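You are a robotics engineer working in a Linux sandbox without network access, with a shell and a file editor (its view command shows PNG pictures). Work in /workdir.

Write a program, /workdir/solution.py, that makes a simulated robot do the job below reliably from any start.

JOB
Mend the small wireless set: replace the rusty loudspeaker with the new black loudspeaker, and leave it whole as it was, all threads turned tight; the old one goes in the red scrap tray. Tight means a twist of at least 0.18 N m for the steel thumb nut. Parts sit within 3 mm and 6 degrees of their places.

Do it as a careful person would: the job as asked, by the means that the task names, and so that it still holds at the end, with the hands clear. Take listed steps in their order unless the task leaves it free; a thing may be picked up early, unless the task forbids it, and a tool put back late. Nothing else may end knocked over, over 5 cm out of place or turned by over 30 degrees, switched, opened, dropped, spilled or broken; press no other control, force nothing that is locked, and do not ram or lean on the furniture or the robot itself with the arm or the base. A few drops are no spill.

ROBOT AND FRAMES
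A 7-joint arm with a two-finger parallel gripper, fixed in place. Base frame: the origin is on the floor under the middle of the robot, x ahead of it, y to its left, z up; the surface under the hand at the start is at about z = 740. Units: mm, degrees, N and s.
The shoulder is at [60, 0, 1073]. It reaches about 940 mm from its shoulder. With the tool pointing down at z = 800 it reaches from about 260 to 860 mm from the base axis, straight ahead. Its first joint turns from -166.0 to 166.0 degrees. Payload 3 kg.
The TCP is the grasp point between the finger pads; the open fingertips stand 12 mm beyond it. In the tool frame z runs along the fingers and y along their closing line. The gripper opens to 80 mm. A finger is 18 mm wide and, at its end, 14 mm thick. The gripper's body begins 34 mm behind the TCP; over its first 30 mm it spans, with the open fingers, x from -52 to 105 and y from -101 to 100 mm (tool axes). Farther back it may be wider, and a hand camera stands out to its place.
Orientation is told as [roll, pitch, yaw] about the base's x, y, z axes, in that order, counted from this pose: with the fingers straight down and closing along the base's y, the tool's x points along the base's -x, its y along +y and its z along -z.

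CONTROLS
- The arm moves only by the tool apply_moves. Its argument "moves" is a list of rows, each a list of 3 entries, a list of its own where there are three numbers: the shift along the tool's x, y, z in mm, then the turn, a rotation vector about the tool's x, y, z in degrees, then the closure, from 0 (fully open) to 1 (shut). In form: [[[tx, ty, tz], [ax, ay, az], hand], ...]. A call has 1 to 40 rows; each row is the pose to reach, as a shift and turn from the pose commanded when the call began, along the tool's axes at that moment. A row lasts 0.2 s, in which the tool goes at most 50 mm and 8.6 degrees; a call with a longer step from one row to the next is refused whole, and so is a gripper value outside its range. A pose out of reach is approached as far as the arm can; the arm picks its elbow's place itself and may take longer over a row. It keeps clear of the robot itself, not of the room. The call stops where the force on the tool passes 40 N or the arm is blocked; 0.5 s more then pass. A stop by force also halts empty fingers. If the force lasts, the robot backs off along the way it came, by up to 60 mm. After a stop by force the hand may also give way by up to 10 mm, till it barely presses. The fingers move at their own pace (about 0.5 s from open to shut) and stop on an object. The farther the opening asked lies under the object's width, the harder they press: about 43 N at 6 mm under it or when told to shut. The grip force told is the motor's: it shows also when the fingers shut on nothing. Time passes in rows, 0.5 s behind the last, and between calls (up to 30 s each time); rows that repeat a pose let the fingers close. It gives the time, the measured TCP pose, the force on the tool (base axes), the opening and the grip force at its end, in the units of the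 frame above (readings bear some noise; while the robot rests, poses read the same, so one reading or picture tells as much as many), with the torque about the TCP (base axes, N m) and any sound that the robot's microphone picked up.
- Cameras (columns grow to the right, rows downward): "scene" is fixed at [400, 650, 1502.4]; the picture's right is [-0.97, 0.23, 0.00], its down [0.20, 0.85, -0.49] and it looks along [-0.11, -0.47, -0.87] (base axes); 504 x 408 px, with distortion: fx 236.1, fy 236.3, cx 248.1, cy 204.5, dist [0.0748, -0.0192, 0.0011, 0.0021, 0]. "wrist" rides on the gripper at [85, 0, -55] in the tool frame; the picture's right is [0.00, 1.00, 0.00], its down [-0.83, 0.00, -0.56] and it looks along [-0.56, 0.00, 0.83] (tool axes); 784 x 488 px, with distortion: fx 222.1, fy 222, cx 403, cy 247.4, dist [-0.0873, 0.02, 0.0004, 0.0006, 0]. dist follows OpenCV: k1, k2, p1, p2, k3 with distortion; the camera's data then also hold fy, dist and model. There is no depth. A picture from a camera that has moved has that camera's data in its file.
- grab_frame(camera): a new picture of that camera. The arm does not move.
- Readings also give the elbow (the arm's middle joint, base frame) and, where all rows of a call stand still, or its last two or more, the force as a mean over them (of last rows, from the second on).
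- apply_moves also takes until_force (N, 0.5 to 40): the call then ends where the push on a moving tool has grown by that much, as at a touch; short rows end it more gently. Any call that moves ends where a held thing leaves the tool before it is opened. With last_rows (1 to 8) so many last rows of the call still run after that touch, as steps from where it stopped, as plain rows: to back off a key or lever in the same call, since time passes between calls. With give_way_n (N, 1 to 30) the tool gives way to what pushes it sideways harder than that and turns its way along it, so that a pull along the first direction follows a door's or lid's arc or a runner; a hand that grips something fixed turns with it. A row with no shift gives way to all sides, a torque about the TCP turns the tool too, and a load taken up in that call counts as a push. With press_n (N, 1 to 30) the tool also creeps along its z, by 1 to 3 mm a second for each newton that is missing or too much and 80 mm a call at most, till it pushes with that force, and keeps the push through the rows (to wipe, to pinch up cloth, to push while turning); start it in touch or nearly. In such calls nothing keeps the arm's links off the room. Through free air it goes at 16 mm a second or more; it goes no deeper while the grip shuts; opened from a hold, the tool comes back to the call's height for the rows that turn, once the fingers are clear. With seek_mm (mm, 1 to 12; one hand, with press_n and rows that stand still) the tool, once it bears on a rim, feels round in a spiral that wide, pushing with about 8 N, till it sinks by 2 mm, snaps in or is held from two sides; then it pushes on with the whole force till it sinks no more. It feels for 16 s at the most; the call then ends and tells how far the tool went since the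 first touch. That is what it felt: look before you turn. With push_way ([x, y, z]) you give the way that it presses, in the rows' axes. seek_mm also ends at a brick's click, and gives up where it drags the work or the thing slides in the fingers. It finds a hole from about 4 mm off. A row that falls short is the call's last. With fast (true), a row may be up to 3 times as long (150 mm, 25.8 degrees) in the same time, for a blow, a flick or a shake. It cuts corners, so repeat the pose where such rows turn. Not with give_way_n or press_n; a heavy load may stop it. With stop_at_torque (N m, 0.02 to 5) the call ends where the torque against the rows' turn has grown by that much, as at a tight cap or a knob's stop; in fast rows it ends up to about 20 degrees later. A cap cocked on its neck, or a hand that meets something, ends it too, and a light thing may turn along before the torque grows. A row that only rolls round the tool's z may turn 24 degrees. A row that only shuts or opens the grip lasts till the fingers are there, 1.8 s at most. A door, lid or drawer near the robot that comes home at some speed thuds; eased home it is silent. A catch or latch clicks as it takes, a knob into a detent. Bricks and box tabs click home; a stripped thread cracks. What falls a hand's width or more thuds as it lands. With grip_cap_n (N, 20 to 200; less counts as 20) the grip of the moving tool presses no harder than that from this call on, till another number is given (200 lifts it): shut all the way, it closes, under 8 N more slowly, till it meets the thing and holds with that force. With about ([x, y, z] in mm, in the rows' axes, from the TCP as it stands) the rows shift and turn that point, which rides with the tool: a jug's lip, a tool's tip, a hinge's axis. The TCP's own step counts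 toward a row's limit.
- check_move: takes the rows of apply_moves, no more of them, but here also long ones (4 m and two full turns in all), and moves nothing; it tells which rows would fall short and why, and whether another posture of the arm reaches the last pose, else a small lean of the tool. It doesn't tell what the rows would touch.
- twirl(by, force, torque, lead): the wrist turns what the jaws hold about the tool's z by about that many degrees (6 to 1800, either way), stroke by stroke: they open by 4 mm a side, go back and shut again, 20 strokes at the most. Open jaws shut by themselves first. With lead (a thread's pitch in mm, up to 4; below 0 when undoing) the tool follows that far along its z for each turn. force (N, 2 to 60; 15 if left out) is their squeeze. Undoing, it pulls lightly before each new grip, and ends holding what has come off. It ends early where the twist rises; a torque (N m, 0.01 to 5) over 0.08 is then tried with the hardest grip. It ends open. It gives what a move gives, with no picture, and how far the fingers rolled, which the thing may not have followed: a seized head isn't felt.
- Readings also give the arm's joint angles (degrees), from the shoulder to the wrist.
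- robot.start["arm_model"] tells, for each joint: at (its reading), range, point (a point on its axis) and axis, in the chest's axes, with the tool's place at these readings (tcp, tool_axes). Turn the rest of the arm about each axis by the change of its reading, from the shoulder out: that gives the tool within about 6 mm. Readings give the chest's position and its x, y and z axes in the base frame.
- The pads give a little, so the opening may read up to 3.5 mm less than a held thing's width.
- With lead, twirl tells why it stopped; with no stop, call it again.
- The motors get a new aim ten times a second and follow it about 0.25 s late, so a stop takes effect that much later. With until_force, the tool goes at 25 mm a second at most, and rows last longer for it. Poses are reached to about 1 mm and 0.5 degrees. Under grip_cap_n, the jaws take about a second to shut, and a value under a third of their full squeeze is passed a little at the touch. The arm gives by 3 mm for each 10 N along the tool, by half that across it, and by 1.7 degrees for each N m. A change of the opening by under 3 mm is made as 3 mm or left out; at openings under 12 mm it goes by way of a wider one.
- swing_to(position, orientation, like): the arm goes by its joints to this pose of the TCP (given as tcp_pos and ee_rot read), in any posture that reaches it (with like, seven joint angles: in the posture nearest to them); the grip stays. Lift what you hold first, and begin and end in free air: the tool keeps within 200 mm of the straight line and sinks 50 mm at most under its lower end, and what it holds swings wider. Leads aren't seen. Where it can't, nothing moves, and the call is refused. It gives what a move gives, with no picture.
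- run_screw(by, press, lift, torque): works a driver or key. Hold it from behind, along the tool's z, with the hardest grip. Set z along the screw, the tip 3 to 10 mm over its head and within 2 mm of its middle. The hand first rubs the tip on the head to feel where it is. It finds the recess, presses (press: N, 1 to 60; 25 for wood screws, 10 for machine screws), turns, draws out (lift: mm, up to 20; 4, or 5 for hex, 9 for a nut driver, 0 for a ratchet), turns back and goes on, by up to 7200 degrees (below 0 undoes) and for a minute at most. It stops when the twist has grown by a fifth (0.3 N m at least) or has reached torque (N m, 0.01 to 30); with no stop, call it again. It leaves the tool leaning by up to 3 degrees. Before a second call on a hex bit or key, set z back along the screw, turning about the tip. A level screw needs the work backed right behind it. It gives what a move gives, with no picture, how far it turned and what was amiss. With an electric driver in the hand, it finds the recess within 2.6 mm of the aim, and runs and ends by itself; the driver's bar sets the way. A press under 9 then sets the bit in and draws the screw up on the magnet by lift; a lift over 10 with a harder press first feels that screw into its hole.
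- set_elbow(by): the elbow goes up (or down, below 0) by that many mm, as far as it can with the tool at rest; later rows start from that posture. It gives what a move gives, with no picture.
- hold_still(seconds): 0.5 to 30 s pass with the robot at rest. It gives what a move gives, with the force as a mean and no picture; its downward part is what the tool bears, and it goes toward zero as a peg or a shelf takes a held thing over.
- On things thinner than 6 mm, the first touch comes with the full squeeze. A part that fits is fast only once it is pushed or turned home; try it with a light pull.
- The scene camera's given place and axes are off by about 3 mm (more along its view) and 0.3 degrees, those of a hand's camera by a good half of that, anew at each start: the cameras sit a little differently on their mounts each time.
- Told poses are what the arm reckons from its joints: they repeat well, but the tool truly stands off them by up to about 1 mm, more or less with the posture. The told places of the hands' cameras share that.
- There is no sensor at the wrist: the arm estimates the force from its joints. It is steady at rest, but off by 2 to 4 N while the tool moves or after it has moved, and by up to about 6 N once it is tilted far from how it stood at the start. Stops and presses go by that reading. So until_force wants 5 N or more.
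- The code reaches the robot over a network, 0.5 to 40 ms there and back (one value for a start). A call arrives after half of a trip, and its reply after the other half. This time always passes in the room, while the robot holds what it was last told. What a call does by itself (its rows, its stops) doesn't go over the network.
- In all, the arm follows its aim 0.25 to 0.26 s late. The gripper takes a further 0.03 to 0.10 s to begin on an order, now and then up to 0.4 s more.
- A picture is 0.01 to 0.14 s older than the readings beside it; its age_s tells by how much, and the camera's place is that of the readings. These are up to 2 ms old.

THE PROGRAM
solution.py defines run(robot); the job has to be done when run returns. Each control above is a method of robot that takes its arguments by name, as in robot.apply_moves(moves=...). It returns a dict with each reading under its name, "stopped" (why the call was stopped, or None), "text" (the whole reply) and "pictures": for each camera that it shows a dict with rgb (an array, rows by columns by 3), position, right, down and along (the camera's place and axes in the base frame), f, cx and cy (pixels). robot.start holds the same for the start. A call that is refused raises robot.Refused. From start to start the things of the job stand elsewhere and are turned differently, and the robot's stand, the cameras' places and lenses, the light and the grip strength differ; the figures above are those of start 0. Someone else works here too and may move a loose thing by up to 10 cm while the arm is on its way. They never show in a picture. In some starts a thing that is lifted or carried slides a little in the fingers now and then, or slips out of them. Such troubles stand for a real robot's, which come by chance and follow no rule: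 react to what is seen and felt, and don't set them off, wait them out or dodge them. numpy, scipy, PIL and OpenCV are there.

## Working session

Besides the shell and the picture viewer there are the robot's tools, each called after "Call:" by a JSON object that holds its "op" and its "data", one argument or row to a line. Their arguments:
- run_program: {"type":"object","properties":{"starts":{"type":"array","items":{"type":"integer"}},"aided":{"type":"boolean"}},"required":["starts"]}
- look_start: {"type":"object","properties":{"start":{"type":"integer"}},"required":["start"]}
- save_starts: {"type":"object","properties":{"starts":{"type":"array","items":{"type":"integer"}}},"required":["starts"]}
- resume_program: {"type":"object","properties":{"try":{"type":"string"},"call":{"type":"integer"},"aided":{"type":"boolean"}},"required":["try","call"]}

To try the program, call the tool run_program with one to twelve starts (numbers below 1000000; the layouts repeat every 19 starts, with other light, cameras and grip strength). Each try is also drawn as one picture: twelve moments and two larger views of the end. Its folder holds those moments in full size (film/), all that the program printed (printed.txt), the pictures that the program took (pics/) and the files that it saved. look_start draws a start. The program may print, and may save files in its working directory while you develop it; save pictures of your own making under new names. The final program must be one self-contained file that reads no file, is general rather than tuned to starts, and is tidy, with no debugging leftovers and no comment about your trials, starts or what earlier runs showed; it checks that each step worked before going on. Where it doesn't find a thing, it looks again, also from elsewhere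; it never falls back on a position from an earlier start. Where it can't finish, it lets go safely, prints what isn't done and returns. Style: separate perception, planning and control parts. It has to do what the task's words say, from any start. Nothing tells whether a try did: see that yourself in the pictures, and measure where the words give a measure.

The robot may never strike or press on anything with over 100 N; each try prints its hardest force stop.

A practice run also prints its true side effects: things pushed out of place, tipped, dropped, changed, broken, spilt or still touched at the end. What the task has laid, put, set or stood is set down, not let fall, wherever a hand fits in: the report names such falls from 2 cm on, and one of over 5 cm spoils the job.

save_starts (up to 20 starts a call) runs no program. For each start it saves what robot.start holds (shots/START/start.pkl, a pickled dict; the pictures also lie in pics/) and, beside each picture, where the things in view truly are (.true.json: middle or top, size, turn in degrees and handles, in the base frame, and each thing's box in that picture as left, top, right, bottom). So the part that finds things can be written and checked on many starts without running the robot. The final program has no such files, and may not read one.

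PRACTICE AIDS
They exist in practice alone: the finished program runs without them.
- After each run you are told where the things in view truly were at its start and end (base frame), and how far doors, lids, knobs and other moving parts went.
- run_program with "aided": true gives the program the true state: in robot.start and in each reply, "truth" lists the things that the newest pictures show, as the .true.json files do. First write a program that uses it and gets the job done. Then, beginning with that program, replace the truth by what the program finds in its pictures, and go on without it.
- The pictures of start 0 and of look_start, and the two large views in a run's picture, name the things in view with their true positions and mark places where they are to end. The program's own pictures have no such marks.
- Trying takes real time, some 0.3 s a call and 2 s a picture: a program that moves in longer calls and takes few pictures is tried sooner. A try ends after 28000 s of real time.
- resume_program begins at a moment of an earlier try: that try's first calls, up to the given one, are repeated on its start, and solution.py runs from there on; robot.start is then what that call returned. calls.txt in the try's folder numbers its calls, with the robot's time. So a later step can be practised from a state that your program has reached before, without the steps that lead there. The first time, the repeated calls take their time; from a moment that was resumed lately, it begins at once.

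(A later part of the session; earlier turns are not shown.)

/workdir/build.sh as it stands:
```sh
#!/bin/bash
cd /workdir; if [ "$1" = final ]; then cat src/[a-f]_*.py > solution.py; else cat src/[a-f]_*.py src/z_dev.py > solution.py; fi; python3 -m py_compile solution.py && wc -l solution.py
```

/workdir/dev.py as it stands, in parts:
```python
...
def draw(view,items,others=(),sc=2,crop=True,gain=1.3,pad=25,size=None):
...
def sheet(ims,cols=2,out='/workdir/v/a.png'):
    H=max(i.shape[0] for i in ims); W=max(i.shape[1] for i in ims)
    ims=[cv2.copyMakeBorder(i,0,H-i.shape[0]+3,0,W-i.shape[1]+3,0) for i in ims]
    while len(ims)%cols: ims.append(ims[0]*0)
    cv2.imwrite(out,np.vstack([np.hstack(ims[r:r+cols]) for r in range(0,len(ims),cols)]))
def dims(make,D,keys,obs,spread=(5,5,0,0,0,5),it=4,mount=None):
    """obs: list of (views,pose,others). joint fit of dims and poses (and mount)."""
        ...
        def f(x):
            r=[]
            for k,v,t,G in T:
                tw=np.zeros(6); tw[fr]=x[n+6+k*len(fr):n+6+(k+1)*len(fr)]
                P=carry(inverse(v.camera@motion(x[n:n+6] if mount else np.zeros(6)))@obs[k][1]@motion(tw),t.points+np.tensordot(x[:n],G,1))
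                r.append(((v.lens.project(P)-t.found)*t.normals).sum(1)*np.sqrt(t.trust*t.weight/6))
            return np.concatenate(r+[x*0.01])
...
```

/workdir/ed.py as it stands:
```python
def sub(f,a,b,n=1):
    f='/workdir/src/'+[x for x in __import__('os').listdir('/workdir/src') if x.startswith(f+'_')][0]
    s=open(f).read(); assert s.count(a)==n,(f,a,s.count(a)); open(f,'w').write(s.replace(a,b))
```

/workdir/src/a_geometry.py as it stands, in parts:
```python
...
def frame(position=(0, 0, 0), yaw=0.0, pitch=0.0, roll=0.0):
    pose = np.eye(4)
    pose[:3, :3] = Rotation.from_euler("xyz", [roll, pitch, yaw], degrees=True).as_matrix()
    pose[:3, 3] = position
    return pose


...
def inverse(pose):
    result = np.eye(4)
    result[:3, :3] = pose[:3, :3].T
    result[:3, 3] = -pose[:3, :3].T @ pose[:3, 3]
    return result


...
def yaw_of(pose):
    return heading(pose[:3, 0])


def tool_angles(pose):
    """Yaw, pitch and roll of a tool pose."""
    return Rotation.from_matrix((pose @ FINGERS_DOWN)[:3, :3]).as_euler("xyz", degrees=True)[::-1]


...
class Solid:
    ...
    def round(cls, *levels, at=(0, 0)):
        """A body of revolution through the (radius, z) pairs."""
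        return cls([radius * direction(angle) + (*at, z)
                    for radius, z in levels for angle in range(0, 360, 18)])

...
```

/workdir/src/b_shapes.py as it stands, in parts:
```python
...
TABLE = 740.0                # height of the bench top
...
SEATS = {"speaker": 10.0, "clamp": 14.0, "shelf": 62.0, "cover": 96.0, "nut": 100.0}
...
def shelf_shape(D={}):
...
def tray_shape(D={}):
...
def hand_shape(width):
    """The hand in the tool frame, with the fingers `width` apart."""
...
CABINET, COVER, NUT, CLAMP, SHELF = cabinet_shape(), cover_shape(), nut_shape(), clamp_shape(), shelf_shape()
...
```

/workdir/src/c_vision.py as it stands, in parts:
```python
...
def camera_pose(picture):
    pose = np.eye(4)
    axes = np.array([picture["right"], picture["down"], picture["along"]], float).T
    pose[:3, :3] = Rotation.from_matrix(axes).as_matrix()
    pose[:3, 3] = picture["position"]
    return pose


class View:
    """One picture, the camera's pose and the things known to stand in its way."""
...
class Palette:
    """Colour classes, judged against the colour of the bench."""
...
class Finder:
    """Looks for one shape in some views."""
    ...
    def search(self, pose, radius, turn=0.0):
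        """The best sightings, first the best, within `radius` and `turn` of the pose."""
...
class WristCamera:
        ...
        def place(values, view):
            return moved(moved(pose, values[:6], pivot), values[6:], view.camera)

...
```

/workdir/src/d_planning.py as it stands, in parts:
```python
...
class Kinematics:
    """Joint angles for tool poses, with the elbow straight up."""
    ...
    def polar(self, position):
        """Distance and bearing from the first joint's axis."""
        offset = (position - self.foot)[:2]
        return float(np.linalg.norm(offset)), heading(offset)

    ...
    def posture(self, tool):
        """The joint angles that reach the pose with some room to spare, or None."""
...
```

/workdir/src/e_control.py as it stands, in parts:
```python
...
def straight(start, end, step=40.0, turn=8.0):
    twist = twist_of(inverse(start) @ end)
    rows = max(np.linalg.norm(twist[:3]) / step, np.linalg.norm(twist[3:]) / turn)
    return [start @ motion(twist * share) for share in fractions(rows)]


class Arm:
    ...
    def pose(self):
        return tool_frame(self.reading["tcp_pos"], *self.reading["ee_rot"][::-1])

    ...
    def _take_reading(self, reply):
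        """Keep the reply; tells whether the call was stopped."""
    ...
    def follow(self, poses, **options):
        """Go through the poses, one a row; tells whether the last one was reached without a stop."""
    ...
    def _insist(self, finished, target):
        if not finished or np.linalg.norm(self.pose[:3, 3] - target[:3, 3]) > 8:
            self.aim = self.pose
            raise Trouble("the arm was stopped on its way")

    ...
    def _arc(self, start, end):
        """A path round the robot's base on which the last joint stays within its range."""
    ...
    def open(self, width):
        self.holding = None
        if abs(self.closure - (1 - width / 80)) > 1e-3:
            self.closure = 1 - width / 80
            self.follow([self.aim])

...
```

```bash
cd /workdir; cat runs/019_start14/calls.log | cut -c1-200; cat >> dev.py <<'E'

class Run:
    def __init__(s,n):
        s.dir=glob.glob(f'/workdir/runs/{int(n):03d}_start*')[0]; s.meta=pickle.load(open(s.dir+'/meta.pkl','rb')); s.pics=s.meta['pics']
        s.files=[f for f in sorted(glob.glob(s.dir+'/pics/*_wrist.png'),key=lambda f:int(f.split('/')[-1].split('_')[0]))][-len(s.pics):]
        s.palette=Palette(np.ones((1,3))); b=[p['bench'] for p in s.pics if p['bench'] is not None]
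        if b: s.palette.bench=b[0]
        else: s.palette=None
    def view(s,k,mount=None):
        m=s.pics[k]; p=dict(m['pictures']['wrist']); p['rgb']=cv2.imread(s.files[k])[...,::-1].copy()
        tool=camera_pose(p)@inverse(s.meta['told'])
        return View(p,tool@(s.meta['mount'] if mount is None else mount),tool,[(hand_shape(round(m['grip_width'])),tool)])
    def truth(s,k,name=''): return [t for t in s.pics[k].get('truth',[]) if name in t['name']]
    def show(s,ks,cols=2,sc=1,out='/workdir/v/a.png'):
        ims=[]
        for k in ks:
            im=cv2.resize(cv2.imread(s.files[k]),None,fx=sc,fy=sc,interpolation=cv2.INTER_AREA); cv2.putText(im,str(k),(5,20),0,.7,(0,255,255),2); ims.append(im)
        sheet(ims,cols,out)
E
cat > t1.py <<'E'
from dev import *
r=Run(19); r.show([0,1,2,3],2,0.8)
K=Kinematics(r.meta['start'])
for k in range(3):
    v=r.view(k); t0=time.time()
    ahead=K.place(620,K.polar(v.tool[:3,3])[1],836)
    S=Finder([v],COVER).search(frame(ahead),380,90)
    print(k,round(time.time()-t0,1),[(round(s.rating,2),s.pose[:2,3],round(yaw_of(s.pose),1)) for s in S])
E
python3 t1.py
```

```text
1 swing 0 {} t1.5 [475.6, -111.0, 1059.8] [-0.2, -0.2, -15.2] F[0.5, -0.1, -2.0] T[0.03, 0.06, 0.1] w80.0 J[-14, -20, 0, 141, 0, 58, 0] 
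2 apply 1 {} t2.3 [475.7, -111.1, 1060.1] [-0.1, -0.1, -15.1] F[0.6, 0.1, -2.1] T[0.01, 0.08, 0.09] w80.0 J[-14, -20, 0, 141, 0, 58, 0] 
3 grab_ 0 {} t2.3 [475.7, -111.1, 1060.1] [-0.1, -0.1, -15.1] F[0.6, 0.1, -2.1] T[0.01, 0.08, 0.09] w80.0 J[-14, -20, 0, 141, 0, 58, 0] 
4 swing 0 {} t4.3 [432.9, 215.2, 1060.2] [-0.2, 0.2, 30.3] F[1.2, 2.0, -3.0] T[-0.18, 0.19, 0.04] w80.0 J[30, -19, 0, 141, 0, 58, 0] 
5 apply 1 {} t5.0 [432.6, 215.0, 1060.2] [0.0, 0.2, 30.2] F[0.8, 1.4, -2.9] T[-0.1, 0.2, 0.03] w80.0 J[30, -20, 0, 141, 0, 58, 0] 
6 grab_ 0 {} t5.0 [432.6, 215.0, 1060.2] [0.0, 0.2, 30.2] F[0.8, 1.4, -2.9] T[-0.1, 0.2, 0.03] w80.0 J[30, -20, 0, 141, 0, 58, 0] 
7 swing 0 {} t7.0 [170.9, 415.6, 1059.5] [-0.4, 0.0, 75.2] F[1.4, -1.6, -0.6] T[0.17, 0.22, -0.14] w80.0 J[76, -20, 0, 141, -1, 58, 0] 
8 apply 1 {} t7.8 [171.3, 415.5, 1059.5] [-0.3, 0.0, 75.1] F[1.6, -1.3, -0.7] T[0.12, 0.23, -0.15] w80.0 J[76, -20, 0, 141, 0, 58, 0] 
9 grab_ 0 {} t7.8 [171.3, 415.5, 1059.5] [-0.3, 0.0, 75.1] F[1.6, -1.3, -0.7] T[0.12, 0.23, -0.15] w80.0 J[76, -20, 0, 141, 0, 58, 0] 
10 swing 0 {} t13.8 [445.0, 460.0, 1060.1] [-0.1, -0.1, 50.2] F[1.5, -1.0, -0.8] T[0.09, 0.23, -0.08] w80.0 J[51, 9, -1, 108, 0, 62, 0] 
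11 apply 1 {} t15.3 [445.0, 460.0, 1060.1] [-0.1, -0.1, 50.2] F[1.5, -1.0, -0.8] T[0.09, 0.23, -0.08] w80.0 J[51, 9, -1, 108, 0, 62, 0] 
12 grab_ 0 {} t15.3 [445.0, 460.0, 1060.1] [-0.1, -0.1, 50.2] F[1.5, -1.0, -0.8] T[0.09, 0.23, -0.08] w80.0 J[51, 9, -1, 108, 0, 62, 0] 
13 swing 0 {} t18.6 [651.2, 103.7, 1059.9] [-0.1, 0.1, 10.0] F[1.8, -1.8, -1.8] T[0.18, 0.25, -0.01] w80.0 J[10, 10, 0, 108, 0, 63, 0] 
14 apply 1 {} t19.3 [651.2, 104.1, 1059.9] [-0.2, 0.1, 10.1] F[1.8, -1.8, -1.7] T[0.18, 0.26, -0.01] w80.0 J[10, 10, 0, 108, 0, 63, 0] 
15 grab_ 0 {} t19.3 [651.2, 104.1, 1059.9] [-0.2, 0.1, 10.1] F[1.8, -1.8, -1.7] T[0.18, 0.26, -0.01] w80.0 J[10, 10, 0, 108, 0, 63, 0] 
16 swing 0 {} t23.2 [580.0, -299.1, 1059.8] [0.0, 0.3, -30.1] F[2.4, -2.3, -2.0] T[0.31, 0.37, 0.04] w80.0 J[-28, 10, -2, 108, 0, 63, 0] 
17 apply 1 {} t24.6 [579.6, -300.6, 1059.6] [0.0, 0.3, -30.1] F[2.6, -1.5, -1.9] T[0.22, 0.46, 0.05] w80.0 J[-28, 10, -2, 108, 0, 63, 0] 
18 grab_ 0 {} t24.6 [579.6, -300.6, 1059.6] [0.0, 0.3, -30.1] F[2.6, -1.5, -1.9] T[0.22, 0.46, 0.05] w80.0 J[-28, 10, -2, 108, 0, 63, 0] 
19 swing 0 {} t30.3 [59.2, 600.1, 1060.1] [0.1, -0.1, 89.8] F[1.4, -0.7, -1.9] T[0.22, 0.29, 0.02] w80.0 J[91, 9, -1, 108, 0, 62, 0] 
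20 apply 1 {} t31.1 [59.7, 600.0, 1060.1] [0.2, -0.1, 89.8] F[1.4, -1.1, -2.0] T[0.24, 0.27, 0.01] w80.0 J[91, 9, -1, 108, 0, 62, 0] 
21 grab_ 0 {} t31.1 [59.7, 600.0, 1060.1] [0.2, -0.1, 89.8] F[1.4, -1.1, -2.0] T[0.24, 0.27, 0.01] w80.0 J[91, 9, -1, 108, 0, 62, 0] 
22 swing 0 {} t37.2 [274.4, -372.5, 1059.8] [0.0, 0.0, -59.9] F[-0.2, -0.7, -1.2] T[0.13, 0.15, -0.03] w80.0 J[-60, -20, 0, 141, 0, 58, 0] 
23 apply 1 {} t38.0 [274.7, -372.6, 1059.8] [0.0, 0.0, -59.9] F[-0.3, -0.2, -1.5] T[0.13, 0.14, -0.03] w80.0 J[-60, -20, 0, 141, 0, 58, 0] 
24 grab_ 0 {} t38.0 [274.7, -372.6, 1059.8] [0.0, 0.0, -59.9] F[-0.3, -0.2, -1.5] T[0.13, 0.14, -0.03] w80.0 J[-60, -20, 0, 141, 0, 58, 0] 
   # EXCEPTION
   # END cpu 10
0 1.2 [(0.7, array([ 664.07, -216.21]), -80.9), (0.7, array([ 663.98, -216.22]), -80.9), (0.67, array([ 661.67, -201.23]), -80.9), (0.65, array([ 659.21, -186.38]), -80.9), (0.24, array([ 657.06, -162.  ]), 1.1)]
1 1.1 [(0.25, array([713.06, 349.59]), -8.9), (0.24, array([693.91, 359.67]), -15.5), (0.24, array([340.74, 677.47]), 7.8), (0.19, array([311.5 , 620.46]), -31.3), (0.12, array([599.57, 312.68]), -2.3)]
2 1.1 [(0.33, array([174.57, 949.61]), -14.0), (0.29, array([189.97, 848.89]), -3.2), (0.27, array([198.43, 940.66]), -7.6), (0.27, array([273.44, 937.27]), -6.9), (0.08, array([222.68, 605.55]), 0.6)]
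```

View /workdir/v/a.png

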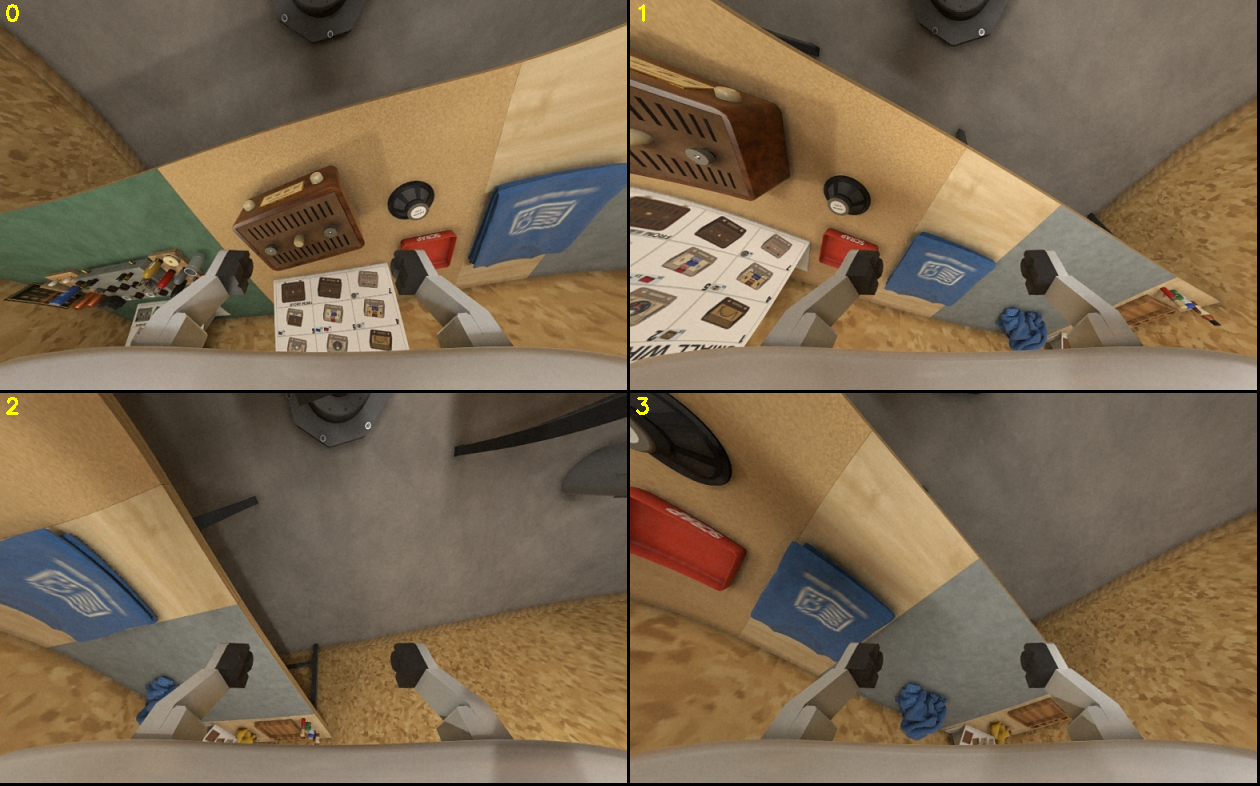

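```bash
cd /workdir; python3 - <<'E'
from ed import sub
sub('f','bearings = [-15, 30, 75]','bearings = [-20, 15, 50]')
sub('f','[1] > 30:','[1] > 15:')
sub('f','kinematics.place(430, bearing, TABLE + 320)) for bearing in bearings','kinematics.place(540, bearing, TABLE + 320)) for bearing in bearings')
sub('f','TABLE + SEATS["cover"], 0.75)','TABLE + SEATS["cover"], 0.55)')
sub('f','further = [(600, bearing) for bearing in (50, 10, -30, 90)] + [(430, -60), (430, 120)]','further = [(660, 35), (660, 0), (540, -55), (420, 0), (420, 50), (540, 85)]')
sub('e','''        poses = straight(start, first) if first[2, 3] > start[2, 3] + 1 else []
        if self.holding:
            poses += self._arc(first, last)
        else:
            self._insist(self.follow(poses), first)
            self._swing(last)
            poses = []
        if np.linalg.norm(last[:3, 3] - target[:3, 3]) > 1:
            poses += straight(last, target)
        self._insist(self.follow(poses + [target]), target)

    def _swing(self, target):
        reply = self.robot.swing_to(position=target[:3, 3].tolist(), orientation=tool_angles(target)[::-1].tolist(),
                                    like=self.kinematics.posture(target).tolist())
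        self.aim = target
        self._insist(not self._take_reading(reply), target)
''','''        poses = straight(start, first) if first[2, 3] > start[2, 3] + 1 else []
        if not self.holding:
            self._insist(self.follow(poses), first)
            poses = []
        if self.holding or not self._swing(last):
            poses += self._arc(first, last)
        if np.linalg.norm(last[:3, 3] - target[:3, 3]) > 1:
            poses += straight(last, target)
        if poses:
            self._insist(self.follow(poses + [target]), target)

    def _swing(self, target):
        """Go by the joints, which also sets the elbow upright again; tells whether there was a way."""
        try:
            reply = self.robot.swing_to(position=target[:3, 3].tolist(), orientation=tool_angles(target)[::-1].tolist(),
                                        like=self.kinematics.posture(target).tolist())
        except self.robot.Refused:
            return False
        self.aim = target
        self._insist(not self._take_reading(reply), target)
        return True
''')
E
./build.sh
```

```text
1795 solution.py
```

Call:
{"op": "run_program", "data": {
  "starts": [14],
  "aided": true
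}}

```text
start 14: the program ran to its end; ended at 402 s after 240 calls; force stops 0; side effects: none; picture: runs/020_start14/film.png
truly, at the start (base frame, mm): midget radio cabinet middle [654.0, -214.0, 798.0], turned -81.0 degrees; new black loudspeaker middle [707.0, 63.0, 764.0], turned -76.0 degrees; midget back cover middle [661.0, -213.0, 848.0], turned -81.0 degrees; steel thumb nut middle [649.0, -142.0, 848.0], turned -81.0 degrees; steel thumb nut middle [672.0, -284.0, 848.0], turned -81.0 degrees; red scrap tray top [926.0, 112.0, 744.0], turned 90.0 degrees
truly, at the end (base frame, mm): midget radio cabinet middle [653.0, -215.0, 798.0], turned -81.0 degrees; new black loudspeaker middle [707.0, 63.0, 764.0], turned -76.0 degrees; white speaker clamp middle [682.0, 200.0, 764.0], turned -132.0 degrees; white speaker clamp middle [510.0, -360.0, 764.0], turned 148.0 degrees; plywood shelf middle [538.0, 160.0, 757.0], turned 90.0 degrees; blue battery pack middle [581.0, 160.0, 755.0], turned 90.0 degrees; red wireless module middle [496.0, 159.0, 755.0], turned 90.0 degrees; midget back cover middle [560.0, 410.0, 751.0], turned -89.0 degrees; steel thumb nut middle [508.0, -450.0, 747.0], turned -102.0 degrees; steel thumb nut middle [561.0, 1.0, 747.0], turned 138.0 degrees; rusty loudspeaker middle [590.0, -510.0, 764.0], turned -104.0 degrees; silver valve screen middle [765.0, -628.0, 771.0], turned -90.0 degrees; cream tuning drum middle [736.0, -712.0, 758.0], turned -90.0 degrees; silver valve screen middle [841.0, -628.0, 771.0], turned -90.0 degrees; grey valve middle [800.0, -712.0, 783.0], turned -80.0 degrees; gold valve middle [736.0, -778.0, 787.0], turned -125.0 degrees
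 740.]
[215 t366 p44]  spot clamp True 0.89/5 [ 510.58 -360.4   740.  ] err[ 0.6 -0.4  0. ] dyaw0.0 tilt0.0/0
[220 t371 p45]   cab True 0.87/5 [ 660.54 -213.95] -80.56 err[ 0.6 -0.   0. ] dyaw0.4 tilt0.0/0
[220 t371 p45]  spot old loudspeaker True 0.63/1 [ 660.59 -213.78  750.  ] err[ 0.6 -0.8  0. ] dyaw0.4 tilt0.0/0
[223 t373 p46]  spot scrap tray True 0.64/5 [928.28 114.64 740.  ] err[2.3 2.6 0. ] dyaw0.1 tilt0.0/0
[223 t373 p46] REMOVE old loudspeaker
[223 t373 p46] TAKE old loudspeaker
[226 t377 p47]   cab True 0.88/5 [ 660.77 -214.04] -80.56 err[ 0.9 -0.1  0. ] dyaw0.4 tilt0.0/0
[226 t377 p47]  spot old loudspeaker True 0.68/1 [ 661.05 -214.02  750.  ] err[ 1.1 -1.   0. ] dyaw0.4 tilt0.0/0
[228 t378 p48]   cab True 0.78/5 [ 660.77 -214.  ] -80.64 err[ 0.9 -0.1  0. ] dyaw0.4 tilt0.0/0
[228 t378 p48]  spot old loudspeaker True 0.78/1 [ 660.79 -213.98  750.  ] err[ 0.8 -1.   0. ] dyaw0.4 tilt0.0/0
[233 t391 p49]  held old loudspeaker 0.65 10 [-1.3  -0.72 48.57] w 51.0 err[-0.4  0.3  0.4] dyaw-0.6 tilt0.4/0
[233 t391 p49] SCRAP 
[233 t391 p49] PARK 
[235 t395 p50]  held old loudspeaker 0.66 10 [-1.28 -0.71 48.73] w 51.0 err[ 0.  -0.1  0.2] dyaw-0.4 tilt0.4/1
[239 t402 p50]  set_down True [ 590. -510.  740.]
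[240 t402 p51]  spot old loudspeaker True 0.82/5 [ 590.06 -510.48  740.  ] err[ 0.1 -0.5  0. ] dyaw-0.5 tilt0.0/0
[240 t402 p51] TAKE old loudspeaker
[240 t402 p51] EXCEPTION
Traceback (most recent call last):
  File "solution.py", line 1792, in run
    try: main(job) if 'main' in globals() else job.run()
                                               ~~~~~~~^^
  File "solution.py", line 1720, in run
    self.scrap()
    ~~~~~~~~~~^^
  File "solution.py", line 1769, in g
    r=f(self,*a,**k)
  File "solution.py", line 1657, in scrap
    self.take(part, leaning_grip)
    ~~~~~~~~~^^^^^^^^^^^^^^^^^^^^
  File "solution.py", line 1769, in g
    r=f(self,*a,**k)
  File "solution.py", line 1466, in take
    if self.reach_for(part, choose):
       ~~~~~~~~~~~~~~^^^^^^^^^^^^^^
  File "solution.py", line 1437, in reach_for
    tool = choose(part, arm.aim)
  File "solution.py", line 1652, in leaning_grip
    return scene._first(scene.choose(options, part.grip.opening, [part], now), part)
           ~~~~~~~~~~~~^^^^^^^^^^^^^^^^^^^^^^^^^^^^^^^^^^^^^^^^^^^^^^^^^^^^^^^^^^^^^
  File "solution.py", line 1014, in _first
    raise Trouble(f"the hand cannot get at the {part.name}")
<run_path>.Trouble: the hand cannot get at the old loudspeaker

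[240 t402 p51] END cpu 20
```

```bash
cd /workdir; head -c 11000 runs/020_start14/printed.txt
```

```text
[6 t6 p2]  scan cover 0.65/15 3 [ 663.07 -221.22  836.  ] -81.1
[27 t33 p8]  calib 0.95 [ 0.57 -1.04  5.64 -0.    0.05 -0.07] [ 661.09 -213.36  836.36]
[27 t33 p8]  scan speaker 0.93/15 3 [707.26  62.18 740.  ] 0.0
[27 t33 p8]  scan tray 0.76/15 3 [928.02 111.51 740.  ] 0.5
[27 t33 p8] REMOVE thumb nut
[27 t33 p8] TAKE thumb nut
[31 t50 p9]   cab True 0.97/5 [ 661.29 -213.25] -80.76 err[ 0.4 -0.3  0. ] dyaw0.2 tilt0.0/0
[31 t50 p9]  spot thumb nut True 0.89/1 [ 649.6  -141.97  840.  ] err[ 0.6  0.  -0.5] dyaw0.0 tilt0.0/0
[33 t51 p10]   cab True 0.96/5 [ 661.3 -213.4] -80.78 err[ 0.4 -0.5  0. ] dyaw0.2 tilt0.0/0
[33 t51 p10]  spot thumb nut True 0.89/1 [ 649.66 -142.2   840.  ] err[ 0.7 -0.2 -0.5] dyaw0.0 tilt0.0/0
[59 t102 p11]  rise 5.29 expected 4.78 0.88/4
[73 t128 p12]  held thumb nut 0.85 1 [ 1.48 -0.48 15.79] w 24.9 err[-0.1 -0.9  0.6] dyaw0.0 tilt0.2/0
[73 t128 p12] PARK 
[75 t132 p13]  held thumb nut 0.79 1 [ 1.65 -0.58 15.64] w 24.9 err[-0.2 -1.5  0. ] dyaw0.0 tilt0.2/0
[79 t139 p13]  set_down True [ 510. -450.  740.]
[80 t139 p14]  spot thumb nut True 0.90/5 [ 508.94 -450.51  740.  ] err[ 0.9 -0.5  0.5] dyaw0.0 tilt0.0/0
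[80 t139 p14] REMOVE thumb nut
[80 t139 p14] TAKE thumb nut
[83 t147 p15]   cab True 0.99/5 [ 660.99 -213.37] -80.67 err[ 1.1 -0.5  0. ] dyaw0.3 tilt0.0/0
[83 t147 p15]  spot thumb nut True 0.90/1 [ 672.7  -284.36  840.  ] err[ 0.7 -0.4 -0.5] dyaw0.0 tilt0.0/0
[85 t149 p16]   cab True 0.90/10 [ 658.47 -198.43] -80.75 err[-1.4 14.5  0. ] dyaw0.3 tilt0.0/0
[85 t149 p16]  spot thumb nut True 0.19/1 [ 670.05 -269.49  840.  ] err[-2.  14.5 -0.5] dyaw0.0 tilt0.0/0
[87 t150 p17]   cab True 0.99/5 [ 660.85 -212.97] -80.68 err[ 0.9 -0.1  0. ] dyaw0.3 tilt0.0/0
[87 t150 p17]  spot thumb nut True 0.88/1 [ 672.55 -283.99  840.  ] err[ 0.6  0.  -0.5] dyaw0.0 tilt0.0/0
[89 t151 p18]   cab True 0.99/5 [ 661.17 -213.07] -80.66 err[ 1.3 -0.2  0. ] dyaw0.3 tilt0.0/0
[89 t151 p18]  spot thumb nut True 0.83/1 [ 672.91 -284.    840.  ] err[ 0.9  0.  -0.5] dyaw0.0 tilt0.0/0
[91 t153 p19]   cab True 0.97/5 [ 660.97 -213.21] -80.66 err[ 1.1 -0.3  0. ] dyaw0.3 tilt0.0/0
[91 t153 p19]  spot thumb nut True 0.88/1 [ 672.55 -284.25  840.  ] err[ 0.6 -0.2 -0.5] dyaw0.0 tilt0.0/0
[117 t203 p20]  rise 4.96 expected 4.79 0.82/4
[131 t229 p21]  held thumb nut 0.79 1 [-0.41 -0.5  15.54] w 24.9 err[ 0.2 -0.6 -0.2] dyaw0.0 tilt0.4/0
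[131 t229 p21] PARK 
[134 t237 p22]  held thumb nut 0.87 1 [ 0.08 -0.53 15.2 ] w 24.9 err[ 0.6 -0.3  0.4] dyaw0.0 tilt0.1/0
[138 t244 p22]  set_down True [560.   0. 740.]
[139 t244 p23]  spot thumb nut True 0.84/5 [561.83   0.02 740.  ] err[ 0.8 -1.   0.5] dyaw0.0 tilt0.0/0
[139 t244 p23] REMOVE back cover
[139 t244 p23] TAKE back cover
[142 t248 p24]   cab True 0.97/5 [ 661.51 -213.83] -80.6 err[ 0.6 -0.9  0. ] dyaw0.4 tilt0.0/0
[142 t248 p24]  spot back cover True 0.97/1 [ 661.51 -213.83  836.  ] err[ 0.5 -0.8 -0.5] dyaw0.4 tilt0.0/0
[144 t249 p25]   cab True 0.87/10 [ 661.37 -213.69] -80.56 err[ 0.5 -0.8  0. ] dyaw0.4 tilt0.0/0
[144 t249 p25]  spot back cover True 0.87/1 [ 661.37 -213.69  836.  ] err[ 0.4 -0.7 -0.5] dyaw0.4 tilt0.0/0
[149 t256 p26]  held back cover 0.99 1 [ 0.44 -0.56 18.99] w 21.0 err[0.6 0.  0.4] dyaw0.4 tilt0.2/0
[149 t256 p26] PARK 
[151 t262 p27]  held back cover 0.99 1 [ 0.44 -0.56 18.99] w 21.0 err[-0.5  0.  -0.1] dyaw-0.3 tilt0.1/0
[155 t269 p27]  set_down True [560. 410. 740.]
[156 t269 p28]  spot back cover True 0.97/5 [560.15 409.64 740.  ] err[ 0.1 -0.4  0.5] dyaw-0.3 tilt0.0/0
[160 t275 p29]   cab True 0.90/5 [ 661.15 -213.81] -80.51 err[ 0.2 -0.9  0. ] dyaw0.5 tilt0.0/0
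[160 t275 p29] REMOVE shelf
[160 t275 p29] TAKE shelf
[163 t279 p30]   cab True 0.85/5 [ 661.3  -213.49] -80.56 err[ 0.4 -0.6  0. ] dyaw0.4 tilt0.0/0
[163 t279 p30]  spot shelf True 0.63/1 [ 661.37 -213.58  802.  ] err[ 1.4 -0.6  0. ] dyaw0.6 tilt0.0/2
[165 t280 p31]   cab True 0.77/5 [ 661.45 -214.26] -80.62 err[ 0.5 -1.4  0. ] dyaw0.4 tilt0.0/0
[165 t280 p31]  spot shelf True 0.55/1 [ 661.13 -213.59  802.  ] err[ 1.1 -0.6  0. ] dyaw0.6 tilt0.0/2
[170 t290 p32]  held shelf 0.48 10 [ 0.83  0.02 23.68] w 9.6 err[ 1.2 -1.2  0.9] dyaw0.6 tilt0.8/1
[170 t290 p32] PARK 
[173 t297 p33]  held shelf 0.56 10 [ 0.76 -0.24 23.65] w 9.6 err[-0.1 -0.3  0.6] dyaw0.6 tilt0.4/1
[177 t304 p33]  set_down True [540. 160. 740.]
[178 t304 p34]  spot shelf True 0.64/5 [538.71 159.12 740.  ] err[ 0.7 -0.9  0. ] dyaw0.6 tilt0.0/0
[178 t304 p34] REMOVE clamp
[178 t304 p34] TAKE clamp
[182 t309 p35]   cab True 0.86/5 [ 661.21 -213.64] -80.51 err[ 0.3 -0.7  0. ] dyaw0.5 tilt0.0/0
[182 t309 p35]  spot clamp True 0.95/1 [ 649.68 -142.8   754.  ] err[ 0.7 -0.8  0. ] dyaw0.0 tilt0.0/0
[184 t310 p36]   cab True 0.87/5 [ 661.21 -213.08] -80.57 err[ 0.3 -0.2  0. ] dyaw0.4 tilt0.0/0
[184 t310 p36]  spot clamp True 0.93/1 [ 649.62 -142.21  754.  ] err[ 0.6 -0.2  0. ] dyaw0.0 tilt0.0/0
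[190 t323 p37]  held clamp 0.82 1 [-13.44  -0.92  49.95] w 14.0 err[ 0.6 -0.6 -1.2] dyaw0.0 tilt0.7/1
[190 t323 p37] PARK 
[192 t327 p38]  held clamp 0.83 1 [-13.37  -1.    49.71] w 14.0 err[ 0.3 -0.1 -0.5] dyaw0.0 tilt0.5/1
[196 t334 p38]  set_down True [680. 200. 740.]
[197 t334 p39]  spot clamp True 0.93/5 [681.78 199.5  740.  ] err[-0.2 -0.5  0. ] dyaw0.0 tilt0.0/0
[197 t334 p39] REMOVE clamp
[197 t334 p39] TAKE clamp
[200 t339 p40]   cab True 0.85/5 [ 660.66 -214.15] -80.34 err[ 0.7 -1.2  0. ] dyaw0.7 tilt0.0/0
[200 t339 p40]  spot clamp True 0.91/1 [ 673.   -284.96  754.  ] err[ 1. -1.  0.] dyaw0.0 tilt0.0/0
[202 t340 p41]   cab True 0.84/5 [ 660.59 -213.85] -80.37 err[ 0.7 -0.9  0. ] dyaw0.6 tilt0.0/0
[202 t340 p41]  spot clamp True 0.92/1 [ 672.93 -284.66  754.  ] err[ 0.9 -0.7  0. ] dyaw0.0 tilt0.0/0
[208 t353 p42]  held clamp 0.81 1 [-13.7    0.02  49.68] w 14.0 err[ 0.4 -0.9 -1. ] dyaw0.0 tilt0.8/1
[208 t353 p42] PARK 
[210 t359 p43]  held clamp 0.84 1 [-13.7    0.02  49.48] w 14.0 err[ 0.6 -0.5 -0.5] dyaw0.0 tilt0.1/0
[214 t366 p43]  set_down True [ 510. -360.  740.]
[215 t366 p44]  spot clamp True 0.89/5 [ 510.58 -360.4   740.  ] err[ 0.6 -0.4  0. ] dyaw0.0 tilt0.0/0
[220 t371 p45]   cab True 0.87/5 [ 660.54 -213.95] -80.56 err[ 0.6 -0.   0. ] dyaw0.4 tilt0.0/0
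[220 t371 p45]  spot old loudspeaker True 0.63/1 [ 660.59 -213.78  750.  ] err[ 0.6 -0.8  0. ] dyaw0.4 tilt0.0/0
[223 t373 p46]  spot scrap tray True 0.64/5 [928.28 114.64 740.  ] err[2.3 2.6 0. ] dyaw0.1 tilt0.0/0
[223 t373 p46] REMOVE old loudspeaker
[223 t373 p46] TAKE old loudspeaker
[226 t377 p47]   cab True 0.88/5 [ 660.77 -214.04] -80.56 err[ 0.9 -0.1  0. ] dyaw0.4 tilt0.0/0
[226 t377 p47]  spot old loudspeaker True 0.68/1 [ 661.05 -214.02  750.  ] err[ 1.1 -1.   0. ] dyaw0.4 tilt0.0/0
[228 t378 p48]   cab True 0.78/5 [ 660.77 -214.  ] -80.64 err[ 0.9 -0.1  0. ] dyaw0.4 tilt0.0/0
[228 t378 p48]  spot old loudspeaker True 0.78/1 [ 660.79 -213.98  750.  ] err[ 0.8 -1.   0. ] dyaw0.4 tilt0.0/0
[233 t391 p49]  held old loudspeaker 0.65 10 [-1.3  -0.72 48.57] w 51.0 err[-0.4  0.3  0.4] dyaw-0.6 tilt0.4/0
[233 t391 p49] SCRAP 
[233 t391 p49] PARK 
[235 t395 p50]  held old loudspeaker 0.66 10 [-1.28 -0.71 48.73] w 51.0 err[ 0.  -0.1  0.2] dyaw-0.4 tilt0.4/1
[239 t402 p50]  set_down True [ 590. -510.  740.]
[240 t402 p51]  spot old loudspeaker True 0.82/5 [ 590.06 -510.48  740.  ] err[ 0.1 -0.5  0. ] dyaw-0.5 tilt0.0/0
[240 t402 p51] TAKE old loudspeaker
[240 t402 p51] EXCEPTION
Traceback (most recent call last):
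  File "solution.py", line 1792, in run
    try: main(job) if 'main' in globals() else job.run()
                                               ~~~~~~~^^
  File "solution.py", line 1720, in run
    self.scrap()
    ~~~~~~~~~~^^
  File "solution.py", line 1769, in g
    r=f(self,*a,**k)
  File "solution.py", line 1657, in scrap
    self.take(part, leaning_grip)
    ~~~~~~~~~^^^^^^^^^^^^^^^^^^^^
  File "solution.py", line 1769, in g
    r=f(self,*a,**k)
  File "solution.py", line 1466, in take
    if self.reach_for(part, choose):
       ~~~~~~~~~~~~~~^^^^^^^^^^^^^^
  File "solution.py", line 1437, in reach_for
    tool = choose(part, arm.aim)
  File "solution.py", line 1652, in leaning_grip
    return scene._first(scene.choose(options, part.grip.opening, [part], now), part)
           ~~~~~~~~~~~~^^^^^^^^^^^^^^^^^^^^^^^^^^^^^^^^^^^^^^^^^^^^^^^^^^^^^^^^^^^^^
  File "solution.py", line 1014, in _first
    raise Trouble(f"the hand cannot get at the {part.name}")
<run_path>.Trouble: the hand cannot get at the old loudspeaker

[240 t402 p51] END cpu 20
```

View /workdir/runs/020_start14/film.png

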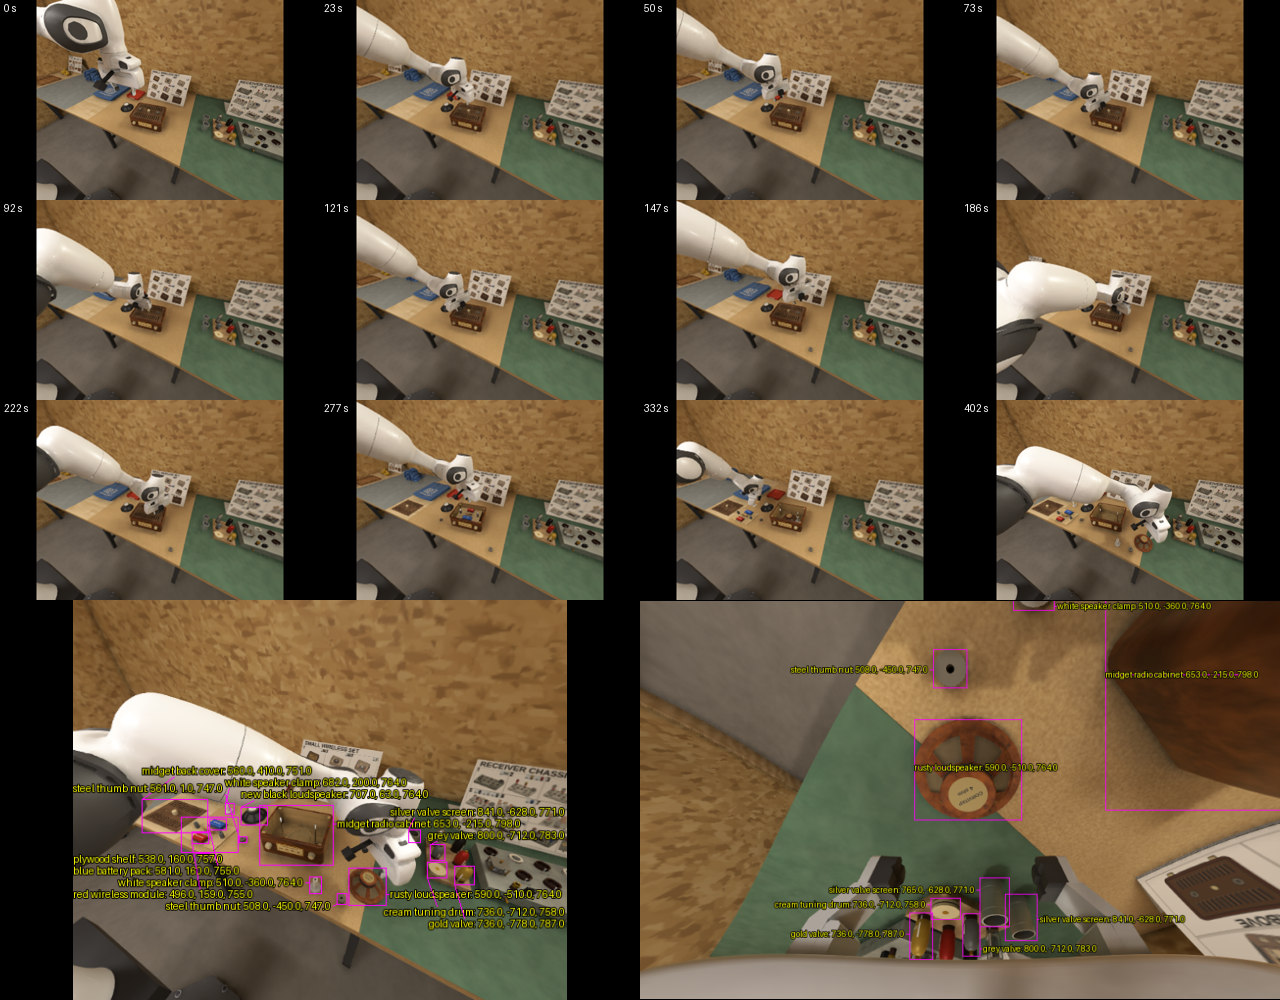

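View /workdir/runs/020_start14/bench.png

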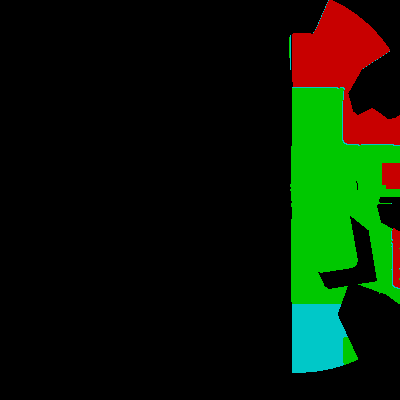

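```bash
cd /workdir; cat > t1.py <<'E'
from dev import *
r=Run(20)
def parts(k,name): return [p for p in r.pics[k+1]['parts'] if p[0]==name]
ims=[]
for k in (29,30,35,41,45,48):
    v=r.view(k); cab=parts(k,'cabinet')[0][1]
    ims.append(draw(v,[(CABINET,cab)],size=640))
sheet(ims,2)
E
python3 t1.py
```

```text
(no output)
```

View /workdir/v/a.png

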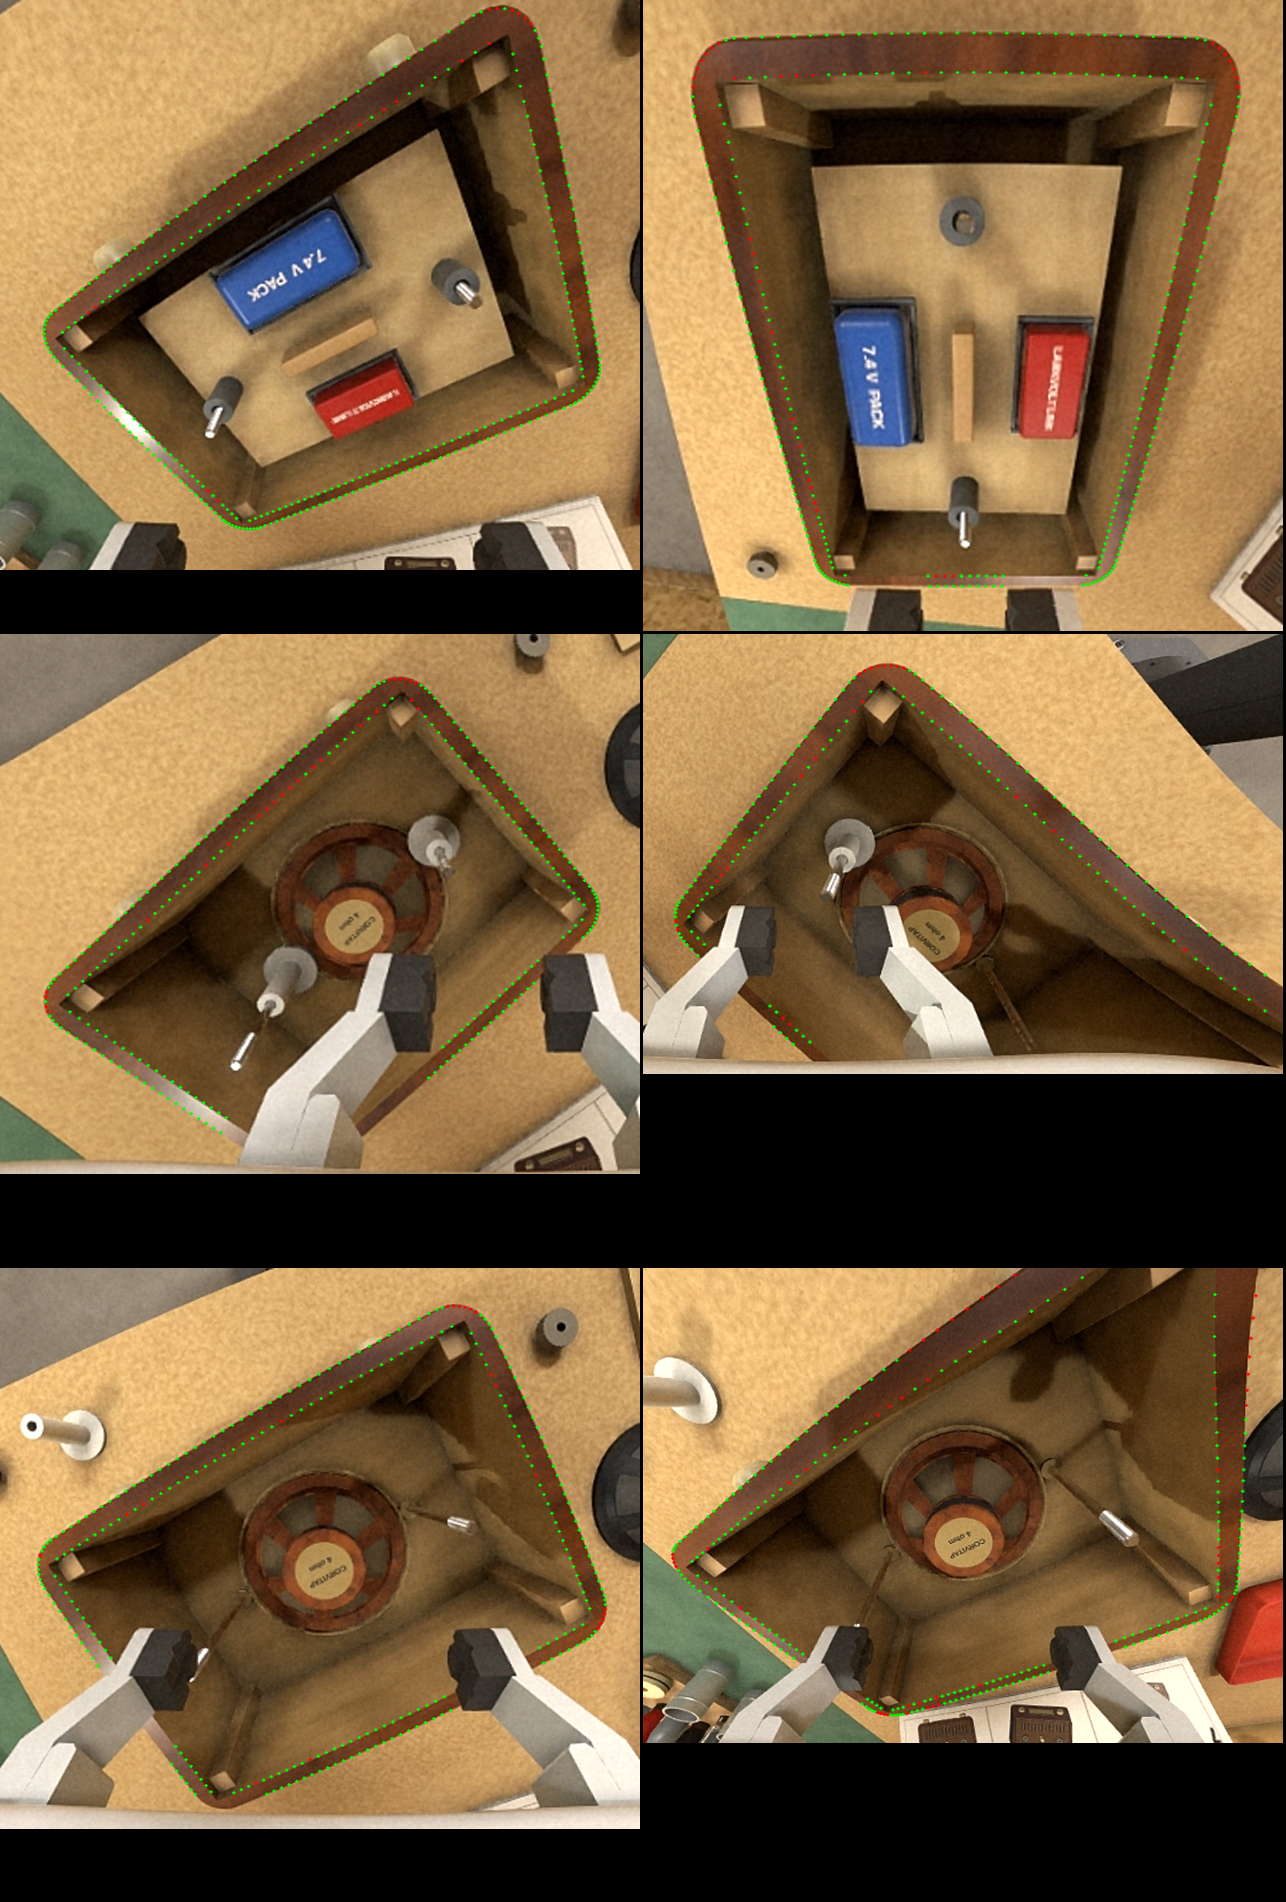

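```bash
cd /workdir; cat > t1.py <<'E'
from dev import *
r=Run(20)
def parts(k,name): return [p for p in r.pics[k+1]['parts'] if p[0]==name]
obs=[([r.view(k)],parts(k,'cabinet')[0][1],[]) for k in (29,30,31,35,36,40,41,45,47,48)]
dims(cabinet_shape,dict(ou=124.5,ov=89.5,cr=20,iu=115,iv=80,top=101),['ou','ov','cr','iu','iv','top'],obs)
dims(cabinet_shape,dict(ou=124.5,ov=89.5,cr=20,iu=115,iv=80,top=100),['ou','ov','cr','iu','iv'],obs)
obs=[([r.view(k)],parts(k,'shelf')[0][1],[(CABINET,parts(k,'cabinet')[0][1])]) for k in (30,31,34)]
D,P,_=dims(shelf_shape,dict(hu=92,hv=64,su=72,r=9,z=34,h=3.5),['hu','hv','su','r','z','h'],obs)
ims=[draw(o[0][0],[(shelf_shape(D),p)],size=640) for o,p in zip(obs,P)]
obs=[([r.view(k)],parts(46,'scrap tray')[0][1],[]) for k in (1,46)]
D,P,_=dims(tray_shape,dict(h=80),['h'],obs)
ims+=[draw(o[0][0],[(tray_shape(D),p)],size=640) for o,p in zip(obs,P)]
v=r.view(33); ims.append(draw(v,[(SHELF,v.tool@parts(32,'shelf')[0][2])],size=640))
sheet(ims,2)
E
python3 t1.py
```

```text
{'ou': 124.5, 'ov': 89.59, 'cr': 20.0, 'iu': 115.01, 'iv': 79.95, 'top': 101.13} med 0.184 fix 
    [ 661.2  -213.83  740.  ] -80.52 0.0
    [ 661.3  -213.51  740.  ] -80.56 0.0
    [ 661.35 -213.95  740.  ] -80.63 0.0
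    [ 661.24 -213.6   740.  ] -80.51 0.0
    [ 661.31 -213.11  740.  ] -80.57 0.0
    [ 660.71 -214.16  740.  ] -80.35 0.0
    [ 660.66 -213.8   740.  ] -80.37 0.0
    [ 660.55 -213.98  740.  ] -80.57 0.0
    [ 660.82 -214.07  740.  ] -80.57 0.0
    [ 660.75 -214.05  740.  ] -80.62 0.0
{'ou': 125.33, 'ov': 90.29, 'cr': 20.0, 'iu': 115.75, 'iv': 80.55} med 0.174 fix 
    [ 661.79 -214.01  740.  ] -80.53 0.0
    [ 661.37 -214.06  740.  ] -80.55 0.0
    [ 661.71 -215.71  740.  ] -80.68 0.0
    [ 661.73 -214.08  740.  ] -80.5 0.0
    [ 661.68 -213.53  740.  ] -80.57 0.0
    [ 661.03 -213.52  740.  ] -80.37 0.0
    [ 660.88 -213.25  740.  ] -80.36 0.0
    [ 660.94 -214.06  740.  ] -80.57 0.0
    [ 661.4  -214.24  740.  ] -80.58 0.0
    [ 661.26 -213.83  740.  ] -80.66 0.0
{'hu': 93.12, 'hv': 64.64, 'su': 72.9, 'r': 9.0, 'z': 32.4, 'h': 3.84} med 0.204 fix 
    [ 661.71 -214.64  802.  ] -80.61 0.0
    [ 662.65 -214.45  802.  ] -80.42 0.0
    [538.84 160.21 740.  ] 90.54 0.0
{'h': 77.87} med 0.082 fix 
    [927.84 112.11 740.  ] 0.33 0.0
    [926.27 112.39 740.  ] 0.13 0.0
```

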